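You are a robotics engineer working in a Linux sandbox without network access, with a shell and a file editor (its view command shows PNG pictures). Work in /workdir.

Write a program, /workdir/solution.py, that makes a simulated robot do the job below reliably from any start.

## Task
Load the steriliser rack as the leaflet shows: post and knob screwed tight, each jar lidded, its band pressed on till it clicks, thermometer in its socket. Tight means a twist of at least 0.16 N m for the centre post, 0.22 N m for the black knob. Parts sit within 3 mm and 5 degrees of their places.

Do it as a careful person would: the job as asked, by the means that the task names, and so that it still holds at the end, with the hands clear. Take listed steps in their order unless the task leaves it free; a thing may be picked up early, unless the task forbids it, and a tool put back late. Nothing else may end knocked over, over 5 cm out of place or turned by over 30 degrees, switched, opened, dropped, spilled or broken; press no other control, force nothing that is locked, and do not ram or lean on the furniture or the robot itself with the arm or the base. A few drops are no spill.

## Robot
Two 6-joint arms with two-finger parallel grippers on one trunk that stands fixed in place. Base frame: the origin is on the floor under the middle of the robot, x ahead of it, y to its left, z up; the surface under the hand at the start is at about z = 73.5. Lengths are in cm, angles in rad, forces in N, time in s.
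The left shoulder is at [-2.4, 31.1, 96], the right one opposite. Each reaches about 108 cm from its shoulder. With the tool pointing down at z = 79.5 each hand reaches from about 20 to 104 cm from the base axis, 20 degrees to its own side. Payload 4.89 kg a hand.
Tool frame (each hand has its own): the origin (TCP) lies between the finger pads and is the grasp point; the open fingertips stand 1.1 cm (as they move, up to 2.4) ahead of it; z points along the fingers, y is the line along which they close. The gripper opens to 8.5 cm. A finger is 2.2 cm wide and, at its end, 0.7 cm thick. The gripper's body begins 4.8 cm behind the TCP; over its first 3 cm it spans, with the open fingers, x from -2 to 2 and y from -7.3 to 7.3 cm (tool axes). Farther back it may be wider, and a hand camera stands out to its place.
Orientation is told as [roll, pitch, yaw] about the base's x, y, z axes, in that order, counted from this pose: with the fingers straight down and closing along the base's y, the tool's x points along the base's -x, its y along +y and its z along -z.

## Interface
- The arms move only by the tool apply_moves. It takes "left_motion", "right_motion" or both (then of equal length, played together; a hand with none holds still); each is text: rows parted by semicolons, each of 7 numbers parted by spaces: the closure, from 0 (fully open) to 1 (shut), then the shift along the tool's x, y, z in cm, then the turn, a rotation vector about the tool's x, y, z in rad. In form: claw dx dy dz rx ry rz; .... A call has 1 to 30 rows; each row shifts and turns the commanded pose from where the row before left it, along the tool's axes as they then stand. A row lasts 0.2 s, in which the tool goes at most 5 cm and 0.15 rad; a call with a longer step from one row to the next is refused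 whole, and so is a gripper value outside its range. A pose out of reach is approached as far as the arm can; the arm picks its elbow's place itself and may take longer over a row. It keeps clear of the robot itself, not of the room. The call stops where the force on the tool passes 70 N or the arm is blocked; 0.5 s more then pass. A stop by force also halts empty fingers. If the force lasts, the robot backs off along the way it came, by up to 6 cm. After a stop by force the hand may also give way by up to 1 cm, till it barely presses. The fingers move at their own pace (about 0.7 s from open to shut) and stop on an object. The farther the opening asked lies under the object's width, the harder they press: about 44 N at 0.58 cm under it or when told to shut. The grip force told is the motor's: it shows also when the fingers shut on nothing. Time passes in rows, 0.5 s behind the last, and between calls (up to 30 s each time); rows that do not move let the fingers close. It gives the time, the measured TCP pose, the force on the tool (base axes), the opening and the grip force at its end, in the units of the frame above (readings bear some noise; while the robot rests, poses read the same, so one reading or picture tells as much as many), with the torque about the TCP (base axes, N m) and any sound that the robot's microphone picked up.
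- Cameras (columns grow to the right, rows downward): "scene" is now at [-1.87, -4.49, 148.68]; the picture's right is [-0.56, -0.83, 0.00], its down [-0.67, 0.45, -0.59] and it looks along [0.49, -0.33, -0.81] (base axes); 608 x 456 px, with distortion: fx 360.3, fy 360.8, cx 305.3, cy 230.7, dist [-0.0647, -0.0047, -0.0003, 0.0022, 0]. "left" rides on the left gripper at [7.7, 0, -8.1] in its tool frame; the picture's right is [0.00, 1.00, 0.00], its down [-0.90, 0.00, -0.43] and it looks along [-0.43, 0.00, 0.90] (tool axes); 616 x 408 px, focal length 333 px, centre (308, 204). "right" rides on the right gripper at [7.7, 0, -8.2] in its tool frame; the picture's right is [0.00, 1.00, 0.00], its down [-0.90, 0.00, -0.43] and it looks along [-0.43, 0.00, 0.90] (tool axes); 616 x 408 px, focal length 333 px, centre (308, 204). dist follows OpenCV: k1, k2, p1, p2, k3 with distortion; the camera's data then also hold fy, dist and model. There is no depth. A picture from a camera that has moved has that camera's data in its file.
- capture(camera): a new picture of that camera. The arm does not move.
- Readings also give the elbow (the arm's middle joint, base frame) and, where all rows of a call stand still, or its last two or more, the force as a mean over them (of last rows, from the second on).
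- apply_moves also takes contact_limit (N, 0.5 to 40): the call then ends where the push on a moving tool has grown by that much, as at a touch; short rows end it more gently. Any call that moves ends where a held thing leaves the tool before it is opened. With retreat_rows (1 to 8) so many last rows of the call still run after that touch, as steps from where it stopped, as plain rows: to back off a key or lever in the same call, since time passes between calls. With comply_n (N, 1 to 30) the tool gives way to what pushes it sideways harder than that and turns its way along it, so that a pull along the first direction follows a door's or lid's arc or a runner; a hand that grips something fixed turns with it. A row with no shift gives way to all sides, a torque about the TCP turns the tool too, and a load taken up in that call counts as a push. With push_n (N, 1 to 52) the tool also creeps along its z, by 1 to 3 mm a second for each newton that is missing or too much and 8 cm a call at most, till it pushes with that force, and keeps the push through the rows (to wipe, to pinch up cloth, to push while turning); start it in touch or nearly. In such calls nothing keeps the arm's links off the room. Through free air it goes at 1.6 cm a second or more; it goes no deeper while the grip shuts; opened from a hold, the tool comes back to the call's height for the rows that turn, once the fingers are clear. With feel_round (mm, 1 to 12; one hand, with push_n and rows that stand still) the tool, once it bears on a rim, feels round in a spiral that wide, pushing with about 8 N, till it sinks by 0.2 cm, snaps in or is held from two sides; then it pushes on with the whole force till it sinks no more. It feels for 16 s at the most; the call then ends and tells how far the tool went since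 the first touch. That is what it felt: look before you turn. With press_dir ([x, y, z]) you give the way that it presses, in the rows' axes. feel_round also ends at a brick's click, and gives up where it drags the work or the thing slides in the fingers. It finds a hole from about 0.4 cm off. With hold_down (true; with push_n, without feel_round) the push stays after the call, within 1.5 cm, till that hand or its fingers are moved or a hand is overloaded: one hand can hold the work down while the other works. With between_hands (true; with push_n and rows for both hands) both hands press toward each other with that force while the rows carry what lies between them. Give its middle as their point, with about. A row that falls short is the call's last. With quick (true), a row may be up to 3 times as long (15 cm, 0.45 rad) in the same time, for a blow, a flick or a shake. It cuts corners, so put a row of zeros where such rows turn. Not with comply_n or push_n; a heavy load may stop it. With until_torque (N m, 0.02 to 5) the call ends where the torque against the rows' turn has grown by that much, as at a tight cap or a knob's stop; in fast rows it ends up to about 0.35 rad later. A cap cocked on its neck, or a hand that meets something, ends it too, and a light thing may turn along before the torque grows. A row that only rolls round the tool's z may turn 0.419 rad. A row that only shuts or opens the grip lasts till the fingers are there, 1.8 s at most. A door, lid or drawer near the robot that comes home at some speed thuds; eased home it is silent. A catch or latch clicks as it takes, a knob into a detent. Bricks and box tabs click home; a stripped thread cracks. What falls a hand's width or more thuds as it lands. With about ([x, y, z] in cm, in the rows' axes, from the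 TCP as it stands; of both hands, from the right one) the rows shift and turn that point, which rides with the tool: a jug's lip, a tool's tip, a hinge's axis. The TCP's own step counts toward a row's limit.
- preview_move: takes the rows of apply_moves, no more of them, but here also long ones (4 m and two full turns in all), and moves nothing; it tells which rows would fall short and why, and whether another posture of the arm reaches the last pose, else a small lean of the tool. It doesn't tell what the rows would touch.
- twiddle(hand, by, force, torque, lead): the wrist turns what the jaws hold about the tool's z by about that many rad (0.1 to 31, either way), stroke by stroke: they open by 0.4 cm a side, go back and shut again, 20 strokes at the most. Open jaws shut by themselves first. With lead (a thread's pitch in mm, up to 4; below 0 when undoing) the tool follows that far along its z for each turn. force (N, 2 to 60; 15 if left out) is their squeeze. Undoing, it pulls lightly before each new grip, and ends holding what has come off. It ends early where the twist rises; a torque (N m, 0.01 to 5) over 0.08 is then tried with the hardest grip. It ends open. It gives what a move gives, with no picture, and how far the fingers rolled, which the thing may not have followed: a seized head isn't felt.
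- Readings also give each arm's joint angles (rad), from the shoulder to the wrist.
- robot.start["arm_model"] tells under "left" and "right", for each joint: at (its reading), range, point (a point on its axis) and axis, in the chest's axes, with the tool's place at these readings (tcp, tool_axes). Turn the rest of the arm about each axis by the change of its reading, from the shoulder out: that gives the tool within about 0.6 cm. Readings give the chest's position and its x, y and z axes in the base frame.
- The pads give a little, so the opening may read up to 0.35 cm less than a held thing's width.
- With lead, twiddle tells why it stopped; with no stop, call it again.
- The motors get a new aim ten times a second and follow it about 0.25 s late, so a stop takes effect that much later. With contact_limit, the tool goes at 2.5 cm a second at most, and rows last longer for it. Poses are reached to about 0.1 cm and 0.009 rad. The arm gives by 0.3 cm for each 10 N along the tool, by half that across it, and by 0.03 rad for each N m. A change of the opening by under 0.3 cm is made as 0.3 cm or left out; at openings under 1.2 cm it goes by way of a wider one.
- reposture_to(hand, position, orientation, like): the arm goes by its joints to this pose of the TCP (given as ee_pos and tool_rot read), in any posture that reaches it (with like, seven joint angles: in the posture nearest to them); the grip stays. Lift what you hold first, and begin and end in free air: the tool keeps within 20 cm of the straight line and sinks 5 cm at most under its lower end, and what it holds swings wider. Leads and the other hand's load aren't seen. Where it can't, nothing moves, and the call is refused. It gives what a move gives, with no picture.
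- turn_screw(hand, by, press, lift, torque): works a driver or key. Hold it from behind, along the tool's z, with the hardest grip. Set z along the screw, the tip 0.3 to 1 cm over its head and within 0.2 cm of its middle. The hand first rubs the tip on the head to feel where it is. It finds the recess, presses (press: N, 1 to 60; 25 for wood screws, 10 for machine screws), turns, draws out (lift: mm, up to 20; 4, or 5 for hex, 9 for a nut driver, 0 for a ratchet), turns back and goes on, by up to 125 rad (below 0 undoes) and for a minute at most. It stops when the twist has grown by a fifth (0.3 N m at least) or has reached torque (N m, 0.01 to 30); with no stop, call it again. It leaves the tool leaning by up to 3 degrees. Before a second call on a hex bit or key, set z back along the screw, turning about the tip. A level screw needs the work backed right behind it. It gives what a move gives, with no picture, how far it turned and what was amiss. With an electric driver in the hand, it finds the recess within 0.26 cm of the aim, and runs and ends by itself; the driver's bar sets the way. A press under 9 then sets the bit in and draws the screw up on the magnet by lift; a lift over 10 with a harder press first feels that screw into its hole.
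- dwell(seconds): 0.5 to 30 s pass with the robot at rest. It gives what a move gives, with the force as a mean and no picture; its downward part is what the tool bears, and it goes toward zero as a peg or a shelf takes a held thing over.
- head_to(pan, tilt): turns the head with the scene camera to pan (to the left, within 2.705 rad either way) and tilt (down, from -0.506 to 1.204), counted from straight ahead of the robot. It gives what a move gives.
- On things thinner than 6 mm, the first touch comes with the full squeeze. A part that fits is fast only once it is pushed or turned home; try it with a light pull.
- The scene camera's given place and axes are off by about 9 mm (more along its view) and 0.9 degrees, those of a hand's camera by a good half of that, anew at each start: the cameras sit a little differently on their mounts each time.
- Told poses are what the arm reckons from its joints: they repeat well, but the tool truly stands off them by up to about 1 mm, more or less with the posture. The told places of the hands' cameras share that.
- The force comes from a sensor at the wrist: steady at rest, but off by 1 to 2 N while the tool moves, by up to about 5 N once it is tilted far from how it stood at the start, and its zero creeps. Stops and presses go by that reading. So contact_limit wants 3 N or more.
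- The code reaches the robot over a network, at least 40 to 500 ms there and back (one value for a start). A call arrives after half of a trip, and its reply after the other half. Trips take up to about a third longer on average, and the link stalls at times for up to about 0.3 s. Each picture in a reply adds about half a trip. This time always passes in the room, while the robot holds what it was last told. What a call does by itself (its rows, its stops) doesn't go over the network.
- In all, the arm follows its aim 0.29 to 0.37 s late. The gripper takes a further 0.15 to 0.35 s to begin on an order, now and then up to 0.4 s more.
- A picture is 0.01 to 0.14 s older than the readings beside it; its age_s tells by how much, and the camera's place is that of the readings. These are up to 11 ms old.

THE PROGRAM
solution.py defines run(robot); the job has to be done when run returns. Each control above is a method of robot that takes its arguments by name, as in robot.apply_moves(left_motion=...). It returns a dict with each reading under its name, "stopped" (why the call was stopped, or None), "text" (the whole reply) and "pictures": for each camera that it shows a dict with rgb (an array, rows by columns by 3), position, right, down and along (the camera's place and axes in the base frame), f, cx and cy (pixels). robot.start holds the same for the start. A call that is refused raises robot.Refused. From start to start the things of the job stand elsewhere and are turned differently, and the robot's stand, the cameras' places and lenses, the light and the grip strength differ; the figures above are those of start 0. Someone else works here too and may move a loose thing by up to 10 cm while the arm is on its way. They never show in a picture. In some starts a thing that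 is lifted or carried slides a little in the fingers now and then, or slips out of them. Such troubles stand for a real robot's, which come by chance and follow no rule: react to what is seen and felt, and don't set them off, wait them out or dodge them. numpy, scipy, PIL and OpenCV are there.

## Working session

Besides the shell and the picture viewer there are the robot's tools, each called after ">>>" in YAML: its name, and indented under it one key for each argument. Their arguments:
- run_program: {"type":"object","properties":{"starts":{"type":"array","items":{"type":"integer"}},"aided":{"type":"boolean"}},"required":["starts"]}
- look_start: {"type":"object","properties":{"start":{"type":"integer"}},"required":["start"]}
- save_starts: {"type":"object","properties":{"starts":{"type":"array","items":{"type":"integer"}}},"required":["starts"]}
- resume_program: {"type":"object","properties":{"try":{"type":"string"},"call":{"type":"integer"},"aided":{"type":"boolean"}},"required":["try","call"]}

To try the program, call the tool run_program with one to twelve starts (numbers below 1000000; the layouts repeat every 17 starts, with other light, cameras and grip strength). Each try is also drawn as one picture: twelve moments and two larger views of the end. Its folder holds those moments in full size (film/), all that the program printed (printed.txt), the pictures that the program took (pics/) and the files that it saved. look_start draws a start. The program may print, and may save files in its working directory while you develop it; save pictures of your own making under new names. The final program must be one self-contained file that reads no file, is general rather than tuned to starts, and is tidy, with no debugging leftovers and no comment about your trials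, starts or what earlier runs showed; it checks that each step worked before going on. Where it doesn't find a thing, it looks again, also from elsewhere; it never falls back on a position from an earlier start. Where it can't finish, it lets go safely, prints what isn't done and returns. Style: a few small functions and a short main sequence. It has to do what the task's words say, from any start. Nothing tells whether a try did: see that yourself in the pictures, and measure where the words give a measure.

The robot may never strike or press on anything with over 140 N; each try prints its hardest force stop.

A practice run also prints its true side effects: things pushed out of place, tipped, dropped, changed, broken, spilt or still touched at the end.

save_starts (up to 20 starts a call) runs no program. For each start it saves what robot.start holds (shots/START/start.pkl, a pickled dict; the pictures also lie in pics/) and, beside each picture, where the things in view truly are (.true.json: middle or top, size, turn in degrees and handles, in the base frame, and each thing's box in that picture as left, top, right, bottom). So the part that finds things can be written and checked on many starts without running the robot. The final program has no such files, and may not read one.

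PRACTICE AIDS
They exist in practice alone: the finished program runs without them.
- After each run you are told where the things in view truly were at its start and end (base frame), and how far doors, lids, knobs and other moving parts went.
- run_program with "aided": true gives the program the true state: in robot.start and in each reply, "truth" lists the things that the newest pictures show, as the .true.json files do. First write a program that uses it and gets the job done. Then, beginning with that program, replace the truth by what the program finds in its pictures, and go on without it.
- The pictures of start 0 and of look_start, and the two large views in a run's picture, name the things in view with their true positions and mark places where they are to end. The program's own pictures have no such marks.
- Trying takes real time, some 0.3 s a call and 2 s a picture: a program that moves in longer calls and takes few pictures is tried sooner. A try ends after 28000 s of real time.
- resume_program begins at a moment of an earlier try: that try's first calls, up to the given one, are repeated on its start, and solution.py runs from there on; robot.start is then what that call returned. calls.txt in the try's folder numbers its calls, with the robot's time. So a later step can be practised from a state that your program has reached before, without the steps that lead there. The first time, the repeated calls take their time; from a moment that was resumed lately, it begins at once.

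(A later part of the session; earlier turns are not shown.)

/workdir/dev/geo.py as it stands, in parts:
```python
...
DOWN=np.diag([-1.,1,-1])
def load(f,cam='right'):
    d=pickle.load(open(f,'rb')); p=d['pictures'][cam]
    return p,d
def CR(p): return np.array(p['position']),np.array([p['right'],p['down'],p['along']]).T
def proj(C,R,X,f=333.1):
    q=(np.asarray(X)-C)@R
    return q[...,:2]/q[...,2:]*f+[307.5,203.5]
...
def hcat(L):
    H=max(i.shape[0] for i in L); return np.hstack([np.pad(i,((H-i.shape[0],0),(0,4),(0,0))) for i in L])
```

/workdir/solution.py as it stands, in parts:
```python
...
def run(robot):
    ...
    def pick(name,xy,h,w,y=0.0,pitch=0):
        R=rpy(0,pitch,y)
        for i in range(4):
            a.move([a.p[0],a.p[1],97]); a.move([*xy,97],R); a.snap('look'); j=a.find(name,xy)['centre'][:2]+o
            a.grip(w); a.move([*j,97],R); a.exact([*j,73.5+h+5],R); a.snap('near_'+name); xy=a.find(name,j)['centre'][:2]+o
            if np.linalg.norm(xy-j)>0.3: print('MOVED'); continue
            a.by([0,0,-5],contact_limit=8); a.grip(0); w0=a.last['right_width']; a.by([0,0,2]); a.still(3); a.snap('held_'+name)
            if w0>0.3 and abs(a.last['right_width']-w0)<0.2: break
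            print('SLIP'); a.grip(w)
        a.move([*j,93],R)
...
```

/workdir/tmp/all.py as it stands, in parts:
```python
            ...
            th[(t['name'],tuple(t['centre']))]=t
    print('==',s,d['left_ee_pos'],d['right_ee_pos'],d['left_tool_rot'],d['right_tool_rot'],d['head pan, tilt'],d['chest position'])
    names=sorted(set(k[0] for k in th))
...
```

View /workdir/tmp/m.png

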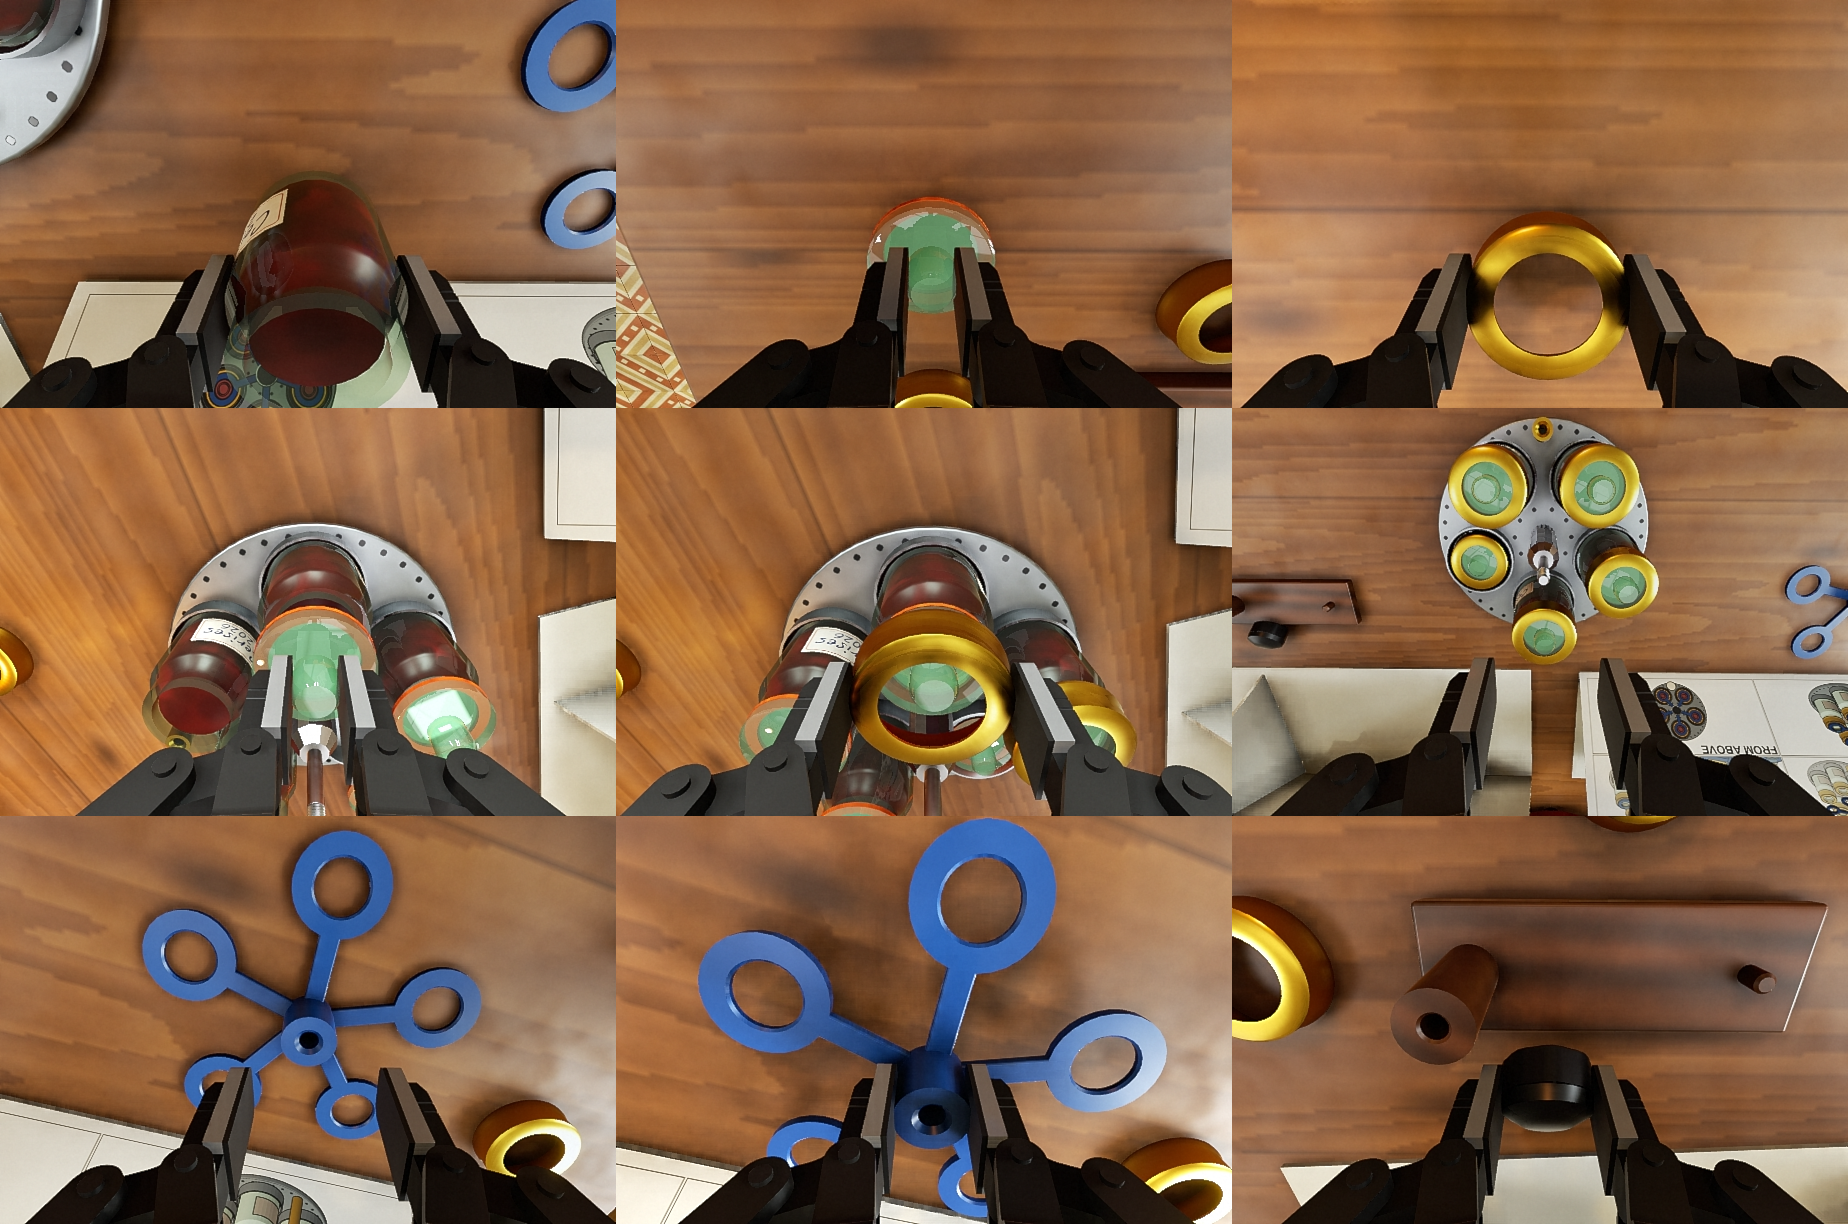

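```bash
cd /workdir && python - <<'E'
import cv2,numpy as np,glob
L=[]
for s in [1,2,3,5,8,10,12,15,16,9,11,14]:
    for k in range(3):
        im=cv2.imread(f'data/{s}/post{k}.png')
        c=im[30:330,158:458].copy(); cv2.putText(c,f'{s}',(3,18),0,0.6,(255,255,255),2); L.append(c)
cv2.imwrite('tmp/m.png',np.vstack([np.hstack(L[i:i+6]) for i in range(0,len(L),6)]))
E
cat data/3/solution.py | tail -32
```

```text
    def snap(s,cam,name):
        res=s.upd(s.r.capture(camera=cam)); pic=res['pictures'][cam]
        cv2.imwrite(name+'.png',pic['rgb'][:,:,::-1])
        pickle.dump({k:v for k,v in res.items()},open(name+'.pkl','wb'))
        return pic
def campose(target,dist,yaw,pitch):
    R=rpy(0,pitch,yaw)
    along=R@np.array([-0.43,0,0.9028])
    return np.array(target,float)-along*dist-R@np.array([7.7,0,-8.15]),R
def run(robot):
    b=Bot(robot); T={}
    def snap(n):
        robot.dwell(seconds=0.5); b.snap('right',n)
        for t in b.last.get('truth',[]): T[(t['name'],round(t['centre'][0]),round(t['centre'][1]))]=t
    b.move('left',[40,35,112],rpy(0,0,0))
    p=b.pos('right'); b.move('right',[p[0],p[1],max(p[2],112)])
    for i,(x,y) in enumerate([(48,-85),(48,-48),(48,-10),(66,-10),(66,-48),(66,-85)]):
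        p,R=campose([x,y,73.5],50,0,0.44); b.move('right',p,R); snap('survey%d'%i)
    get=lambda n:[t for k,t in T.items() if k[0]==n]
    rack=get('steriliser rack')[0]['centre'][:2]
    for i,(yaw,pitch,d) in enumerate([(0,0.44,32),(1.4,0.1,28),(0,0,28),(-1.4,0.44,28),(-1.5,0,28)]):
        p,R=campose([*rack,74.7],d,yaw,pitch); b.move('right',p,R); snap('rack%d'%i)
    def view(n,t,z,yaw,pitch,d):
        p,R=campose([*t['centre'][:2],z],d,yaw,pitch); b.move('right',p,R); snap(n)
    for n,z,d in[('centre post',82,24),('black knob',75,31),('dial thermometer',75,31)]:
        if not get(n): print('missing',n); continue
        t=get(n)[0]
        for i,yaw in enumerate([-0.7,0,0.7]): view(n.split()[-1]+str(i),t,z,yaw,0,d)
    for n,z,d in[('glass lid',75,30),('brass band',75,30),('blue hold-down star',75,30),('jar of cherries',80,24)]:
        for i,t in enumerate(sorted(get(n),key=lambda t:t['centre'][1])[:2]): view(n.split()[-1]+str(i),t,z,0,0,d)
    json.dump(list(T.values()),open('truth.json','w'))
    print([(t['name'],t['centre'],t['size'],t['tilt']) for t in get('black knob')])
```

View /workdir/tmp/m.png

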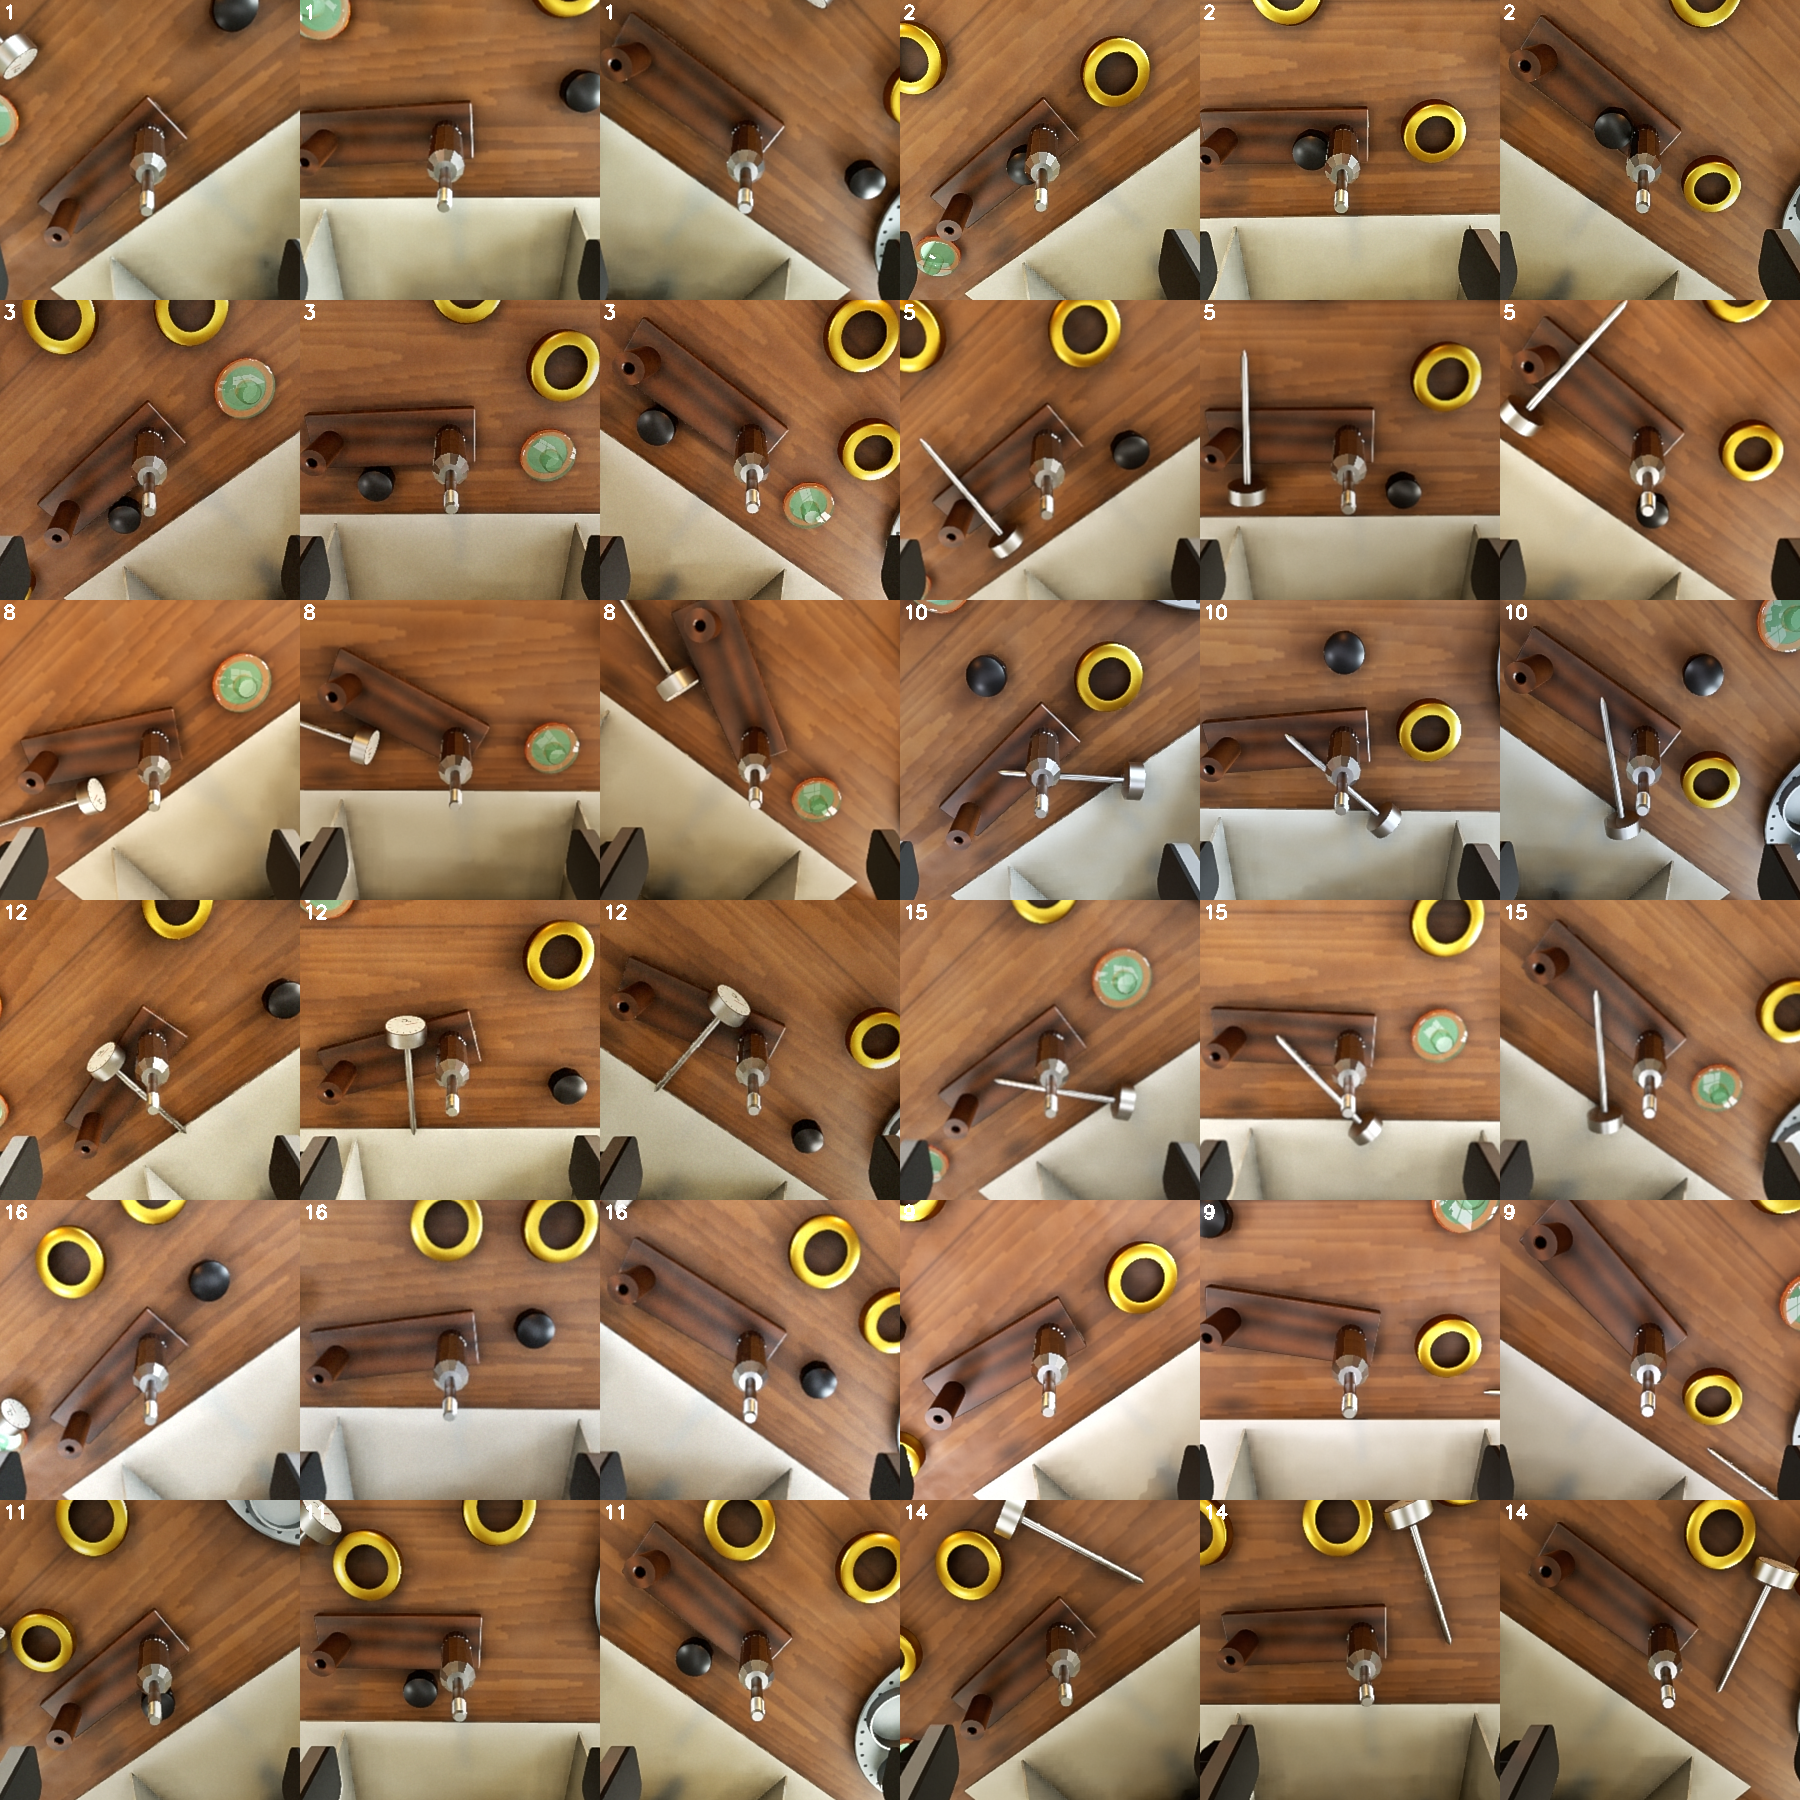

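```bash
cd /workdir && python - <<'E'
import sys; sys.path.insert(0,'dev')
from geo import *
L=[]
for n in ['side8','side6','side2','side_b']:
    p,d=load(f'runs/010_start0/{n}.pkl','left'); C,R=CR(p)
    T=np.array(d['right_ee_pos']); Rt=Rot.from_euler('xyz',d['right_tool_rot']).as_matrix()@DOWN
    print(n,d['right_width'],T,d['right_tool_rot'],((C-T)@Rt).round(1))
    s=22; u,z=np.meshgrid(np.arange(-10,12,1/s),np.arange(-22,4,1/s))
    c=(C-T)@Rt
    X=T+(np.stack([0*u,u,z],-1) if abs(c[0])>abs(c[1]) else np.stack([u,0*u,z],-1))@Rt.T
    uv=proj(C,R,X).astype(np.float32); im=cv2.remap(p['rgb'][:,:,::-1],uv[...,0],uv[...,1],cv2.INTER_CUBIC); im=(255*(im/255.)**0.55).astype(np.uint8); ov=im.copy()
    for k in range(-22,4,2): cv2.line(ov,(0,(k+22)*s),(999,(k+22)*s),(255,255,0),1); cv2.putText(im,str(k),(0,(k+22)*s),0,0.45,(0,0,255),1)
    for k in range(-10,12,2): cv2.line(ov,((k+10)*s,0),((k+10)*s,999),(255,255,0),1); cv2.putText(im,str(k),((k+10)*s,565),0,0.45,(0,0,255),1)
    L.append(cv2.addWeighted(im,.7,ov,.3,0))
cv2.imwrite('tmp/m.png',hcat(L))
import json
for s in range(17):
    T=json.load(open(f'data/{s}/truth.json')); print(s,[(t['name'][:7],t['centre'],t['yaw']) for t in T if t['name'] in('leaflet','steriliser rack')][:3], set(t['name'] for t in T)-{'leaflet','steriliser rack','jar of cherries','glass lid','brass band','centre post','dial thermometer','black knob','blue hold-down star'})
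E
```

```text
side8 8.53 [ 51.97 -40.    97.01] [-0.002, -0.002, -0.997] [35.5  4.8  2.4]
side6 6.03 [ 51.97 -39.99  97.01] [-0.002, -0.002, -0.997] [35.5  4.8  2.4]
side2 2.64 [ 51.97 -40.    97.01] [-0.002, -0.002, -0.997] [35.5  4.8  2.4]
side_b 2.64 [ 51.96 -39.99  97.  ] [0.002, -0.002, 0.553] [-4.  35.5  2.5]
0 [('sterili', [54.6, -42.6, 76.3], -89.0), ('leaflet', [81.1, -17.0, 86.8], -90.0)] set()
1 [('sterili', [67.9, -44.9, 76.3], 178.0)] set()
2 [('sterili', [58.6, -51.0, 76.3], -90.0), ('leaflet', [86.1, -27.0, 86.8], -90.0)] {'wooden parts block'}
3 [('sterili', [55.2, -39.5, 76.3], -90.0), ('leaflet', [81.1, -17.0, 86.8], -90.0), ('leaflet', [81.0, -65.0, 86.8], 90.0)] {'wooden parts block'}
4 [('sterili', [53.6, -41.0, 76.3], -90.0)] set()
5 [('sterili', [51.7, -46.8, 76.3], 3.0), ('leaflet', [86.1, -22.0, 86.8], -90.0), ('leaflet', [86.0, -70.0, 86.8], 90.0)] {'wooden parts block'}
6 [('sterili', [58.6, -46.0, 76.3], -90.0)] set()
7 [('sterili', [53.8, -40.8, 76.3], -89.0), ('leaflet', [81.1, -17.0, 86.8], -90.0)] {'wooden parts block'}
8 [('sterili', [53.6, -41.0, 76.3], -90.0), ('leaflet', [81.1, -17.0, 86.8], -90.0)] {'wooden parts block'}
9 [('sterili', [63.6, -46.0, 76.3], -90.0)] set()
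10 [('sterili', [64.8, -46.5, 76.3], -88.0)] set()
11 [('sterili', [56.3, -43.6, 76.3], -87.0), ('leaflet', [81.1, -17.0, 86.8], -90.0)] {'wooden parts block'}
12 [('sterili', [55.7, -40.2, 76.3], -89.0)] set()
13 [('sterili', [59.4, -48.0, 76.3], -92.0)] set()
14 [('sterili', [53.6, -46.0, 76.3], -90.0), ('leaflet', [81.1, -22.0, 86.8], -90.0), ('leaflet', [81.0, -70.0, 86.8], 90.0)] {'wooden parts block'}
15 [('sterili', [57.3, -40.5, 76.3], -82.0), ('leaflet', [81.1, -17.0, 86.8], -90.0), ('leaflet', [81.0, -65.0, 86.8], 90.0)] {'wooden parts block'}
16 [('sterili', [53.6, -51.0, 76.3], -90.0), ('leaflet', [81.1, -27.0, 86.8], -90.0)] {'wooden parts block'}
```

View /workdir/tmp/m.png

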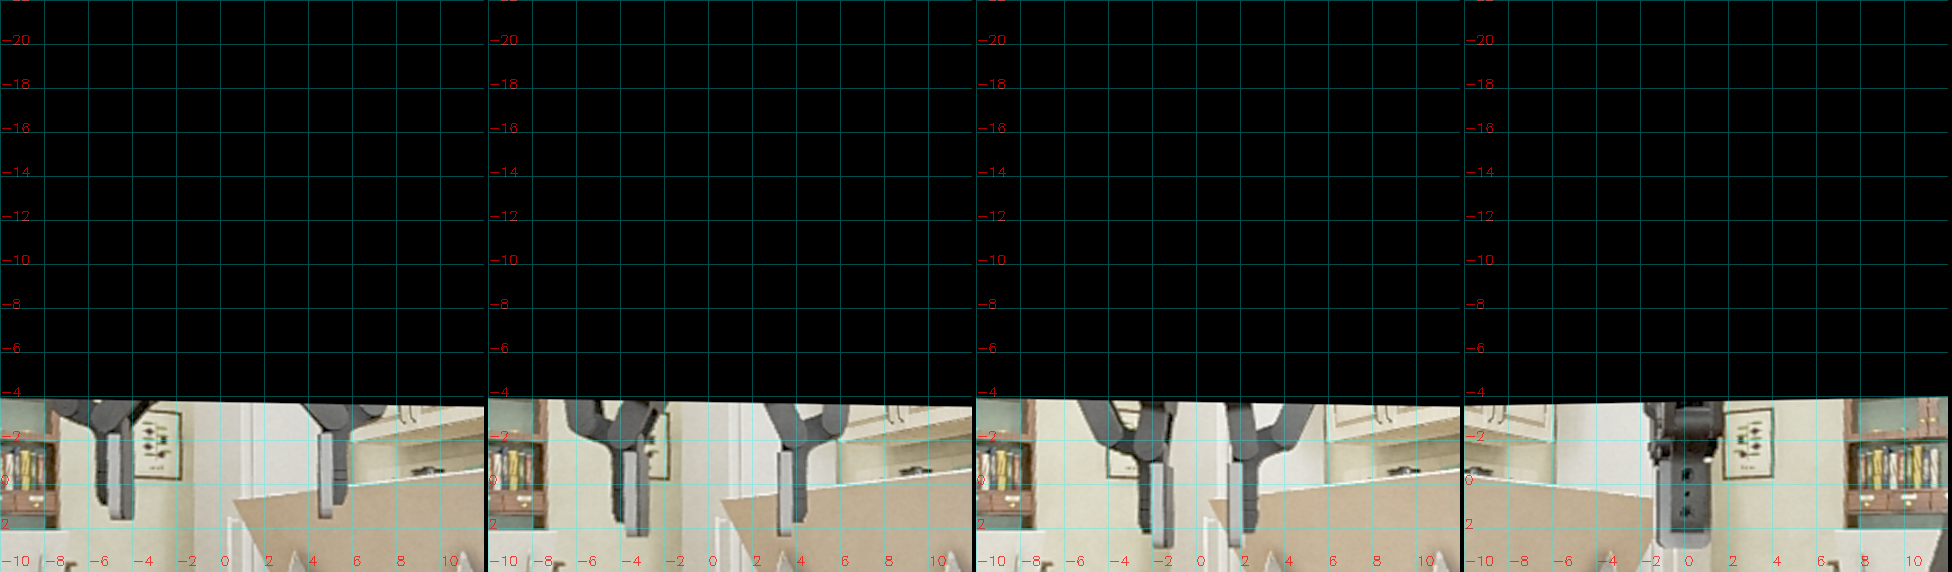

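```bash
cd /workdir && python - <<'E'
import sys,json; sys.path.insert(0,'dev')
from geo import *
for s in [2,3,5,7,8,11,14,15,16]:
    T=json.load(open(f'data/{s}/truth.json')); print(s,[(t['centre'],t['size'],t['yaw']) for t in T if 'block' in t['name'] or 'post' in t['name']])
L=[]
for n in ['survey4','survey5']:
    p,d=load(f'data/3/{n}.pkl'); C,R=CR(p); im=cv2.resize(p['rgb'][:,:,::-1],None,fx=1.5,fy=1.5)
    def line(a,b,c): 
        u=proj(C,R,np.array([a,b]))*1.5; cv2.line(im,tuple(u[0].astype(int)),tuple(u[1].astype(int)),c,1)
    line([71.4,-86,73.7],[71.4,-44,73.7],(0,0,255))
    for x in (76,78,80,82): line([x,-86,100],[x,-44,100],(255,0,0))
    for y in (-65-12.6,-65+12.6): line([71.4,y,73.7],[82,y,90],(0,255,0))
    line([71.4,4,73.7],[84,4,100],(0,255,0)); line([71.4,-38,73.7],[84,-38,100],(0,255,0))
    L.append(im)
cv2.imwrite('tmp/m.png',np.hstack(L))
E
```

```text
2 [([67.2, -75.8, 80.9], [2.6, 2.6, 12.4], -90.0), ([67.2, -81.0, 76.5], [15.0, 5.2, 6.0], -90.0)]
3 [([62.7, -65.6, 80.9], [2.6, 2.6, 12.4], -88.0), ([62.9, -70.8, 76.5], [15.0, 5.2, 6.0], -88.0)]
5 [([67.2, -70.8, 80.9], [2.6, 2.6, 12.4], -90.0), ([67.2, -76.0, 76.5], [15.0, 5.2, 6.0], -90.0)]
7 [([56.9, -68.3, 80.9], [2.6, 2.6, 12.4], -103.0), ([55.8, -73.3, 76.5], [15.0, 5.2, 6.0], -103.0)]
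8 [([65.3, -65.3, 80.9], [2.6, 2.6, 12.4], -118.0), ([62.8, -69.9, 76.5], [15.0, 5.2, 6.0], -118.0)]
11 [([62.2, -65.8, 80.9], [2.6, 2.6, 12.4], -90.0), ([62.2, -71.0, 76.5], [15.0, 5.2, 6.0], -90.0)]
14 [([63.4, -69.6, 80.9], [2.6, 2.6, 12.4], -87.0), ([63.6, -74.7, 76.5], [15.0, 5.2, 6.0], -87.0)]
15 [([62.0, -66.8, 80.9], [2.6, 2.6, 12.4], -92.0), ([61.8, -72.0, 76.5], [15.0, 5.2, 6.0], -92.0)]
16 [([63.7, -75.7, 80.9], [2.6, 2.6, 12.4], -82.0), ([64.4, -80.9, 76.5], [15.0, 5.2, 6.0], -82.0)]
```

View /workdir/tmp/m.png

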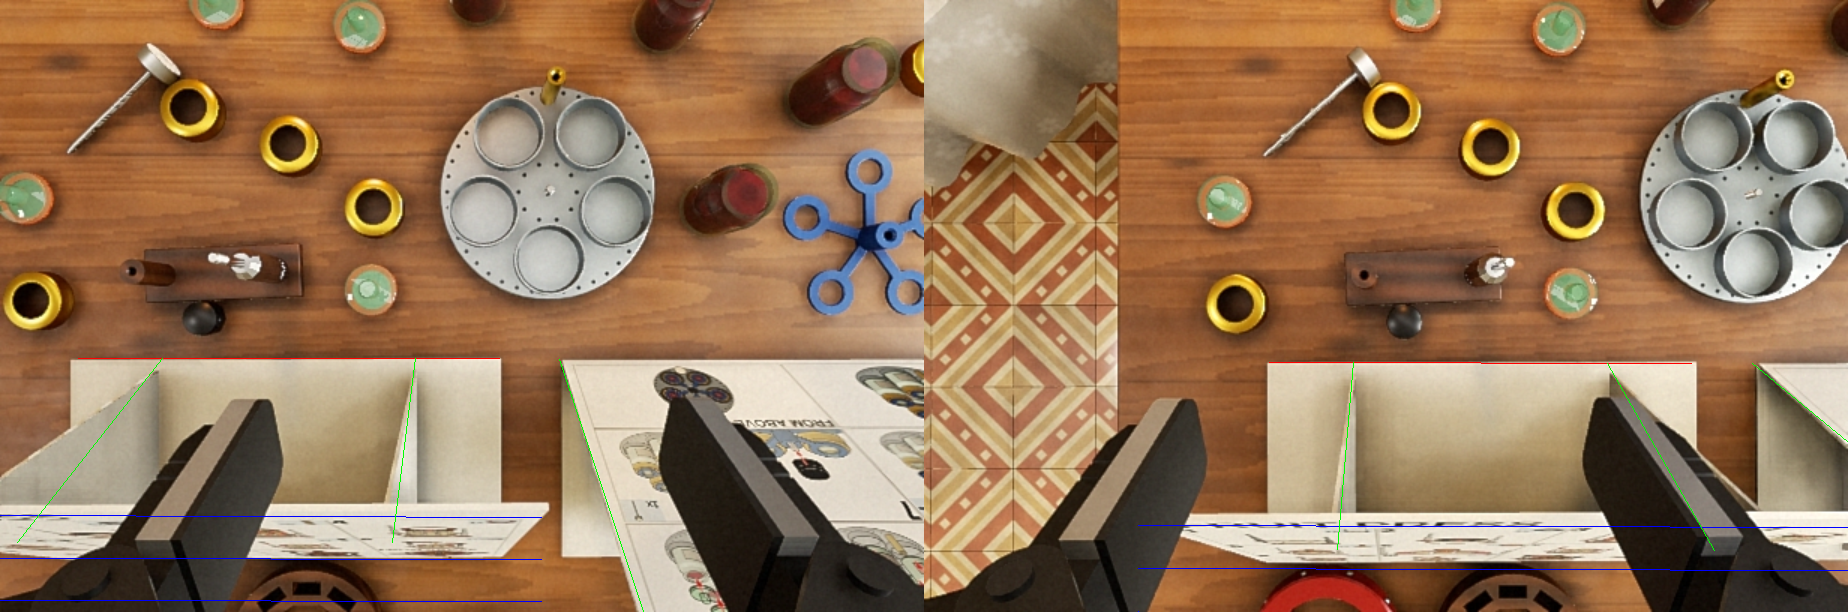

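```bash
cd /workdir
python - <<'E'
import sys,json; sys.path.insert(0,'dev')
from geo import *
import glob
def bal(rgb):
    a=cv2.GaussianBlur(rgb.astype(np.float32),(0,0),0.6)+4
    r,g,b=a.transpose(2,0,1); wood=(g>.45*r)&(g<.78*r)&(b<.85*g)&(b>.3*g)&(r>60)
    return a,np.median(a[wood],0),wood.mean()
for s in range(17):
    print(s,[ (bal(load(f'data/{s}/{n}.pkl')[0]['rgb'])[1]).round().astype(int).tolist() for n in ['survey0','survey2','survey3','rack0','rack2','post1','lid0','cherries0']])
L=[]
for f in ['runs/012_start0/near_jar','runs/012_start0/near_lid','runs/012_start0/near_band','runs/013_start0/near_knob','data/8/cherries0','data/9/lid0','data/10/knob1','data/12/post1']:
    im=cv2.imread(f+'.png'); L.append(cv2.resize(im[90:300,203:413],None,fx=2.2,fy=2.2,interpolation=cv2.INTER_CUBIC))
cv2.imwrite('tmp/m.png',np.vstack([np.hstack(L[:4]),np.hstack(L[4:])]))
E
grep -n "yaw\|rpy" runs/010_start0/solution.py | tail -12 | cut -c1-260; python -c "
import pickle; d=pickle.load(open('/workdir/shots/0/start.pkl','rb')); m=d['arm_model']['right']; print(m); print(d['pictures']['right'].keys(), d['pictures']['right']['f'], d['pictures']['right']['cx'])"
```

```text
0 [[161, 106, 63], [166, 111, 67], [159, 107, 65], [158, 105, 64], [150, 100, 65], [141, 95, 62], [171, 115, 73], [150, 101, 66]]
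1 [[187, 128, 75], [186, 129, 77], [180, 124, 73], [162, 110, 65], [155, 106, 66], [147, 100, 61], [145, 97, 56], [167, 116, 74]]
2 [[177, 122, 71], [175, 123, 71], [173, 120, 69], [163, 113, 68], [169, 120, 77], [161, 111, 70], [190, 132, 79], [173, 124, 77]]
3 [[159, 103, 58], [184, 123, 73], [162, 108, 63], [163, 105, 62], [158, 103, 64], [138, 89, 55], [159, 101, 60], [166, 113, 68]]
4 [[155, 103, 63], [136, 92, 58], [130, 88, 55], [136, 90, 56], [124, 81, 53], [136, 91, 60], [155, 102, 63], [134, 93, 63]]
5 [[161, 103, 59], [156, 100, 55], [151, 97, 54], [168, 109, 61], [152, 99, 57], [142, 93, 57], [149, 94, 55], [147, 97, 61]]
6 [[167, 110, 67], [173, 119, 71], [175, 120, 73], [156, 103, 63], [165, 109, 69], [137, 88, 55], [166, 109, 69], [166, 115, 72]]
7 [[160, 101, 56], [166, 108, 62], [169, 111, 63], [163, 105, 61], [162, 105, 63], [149, 95, 56], [164, 103, 58], [166, 109, 65]]
8 [[180, 113, 60], [170, 107, 57], [172, 109, 58], [166, 104, 56], [172, 108, 61], [149, 94, 53], [195, 122, 67], [159, 101, 58]]
9 [[201, 140, 93], [185, 130, 84], [193, 135, 87], [166, 115, 77], [201, 139, 96], [176, 123, 90], [197, 139, 94], [168, 118, 84]]
10 [[168, 118, 78], [159, 111, 73], [145, 99, 63], [139, 95, 62], [142, 98, 67], [146, 103, 73], [158, 112, 74], [147, 104, 72]]
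11 [[154, 103, 57], [165, 113, 66], [179, 124, 72], [157, 106, 61], [155, 105, 64], [144, 97, 60], [146, 95, 54], [160, 111, 67]]
12 [[166, 107, 57], [167, 107, 57], [154, 100, 53], [156, 99, 53], [153, 98, 55], [160, 103, 58], [164, 105, 59], [162, 106, 61]]
13 [[185, 124, 77], [186, 127, 78], [179, 123, 76], [174, 116, 73], [177, 118, 77], [153, 99, 64], [178, 121, 74], [173, 117, 76]]
14 [[161, 104, 57], [162, 108, 62], [163, 109, 64], [150, 99, 59], [156, 104, 65], [132, 88, 55], [137, 87, 49], [168, 114, 71]]
15 [[188, 129, 80], [181, 125, 78], [177, 123, 76], [180, 125, 82], [170, 120, 83], [177, 124, 86], [158, 106, 69], [197, 142, 95]]
16 [[189, 134, 90], [179, 128, 84], [178, 127, 85], [164, 117, 79], [176, 125, 87], [155, 113, 84], [200, 140, 99], [187, 137, 98]]
4:def rpy(r,p,y): return Rot.from_euler('xyz',[r,p,y]).as_matrix() @ DOWN
13:    def rot(s): return rpy(*s.last[s.h+'_tool_rot'])
45:        print([(t['name'],t['centre'],t['yaw'],t['tilt']) for t in s.truth if any(n in t['name'] for n in names)])
46:def campose(target,dist,yaw,pitch):
47:    R=rpy(0,pitch,yaw)
52:    a.by([0,0,10]); a.move([52,-40,97],rpy(0,0,-1.0)); 
55:    a.move(a.p,rpy(0,0,0.55)); a.snap('side_b','left')
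56:    l.move([30,30,112],rpy(0,0,0))
60:    yaw=[(t+np.pi/2)%np.pi-np.pi/2 for t in ang]
61:    yaw=[y-np.pi if y>1.2 else y for y in yaw]
65:        a.move([*j,96],rpy(0,0,0.3)); a.grip(7.6); a.move([*j,73.5+5.6]); a.grip(0); a.by([0,0,3]); a.still(3)
67:        a.by([0,0,14]); a.move([*pk[k],96],rpy(0,0,yaw[k])); a.move([*pk[k],83]); 
{'at': [-1.26292, 0.11903, 0.0, 1.62001, 1.73608, 1.56853, -1.26362], 'range': [[-2.96706, 2.96706], [-1.65806, 1.95477], [0.0, 0.0], [0.03491, 2.86234], [-1.15192, 4.76475], [-2.96706, 2.96706], [-3.05433, 3.05433]], 'point': [[6.0, -42.0, 0.0], [19.15, -37.82, 0.0], [19.15, -37.82, 0.0], [8.2, -46.6, 42.2], [19.91, -83.43, 35.64], [32.01, -79.58, 35.64], [35.05, -89.07, 25.61]], 'axis': [[0.0, 0.0, 1.0], [0.953, 0.303, 0.0], [0.0, 0.0, 0.0], [0.953, 0.303, 0.0], [-0.953, -0.303, 0.0], [-0.303, 0.953, 0.0029], [0.0013, 0.0035, -1.0]], 'slides': [False, False, False, False, False, False, False], 'tcp': [35.07, -89.02, 11.4], 'tool_axes': [[-1.0, -0.0006, -0.0013], [-0.0006, 1.0, 0.0035], [0.0013, 0.0035, -1.0]]}
dict_keys(['position', 'right', 'down', 'along', 'f', 'cx', 'cy', 'age_s', 'rgb']) 333.1 308.0
```

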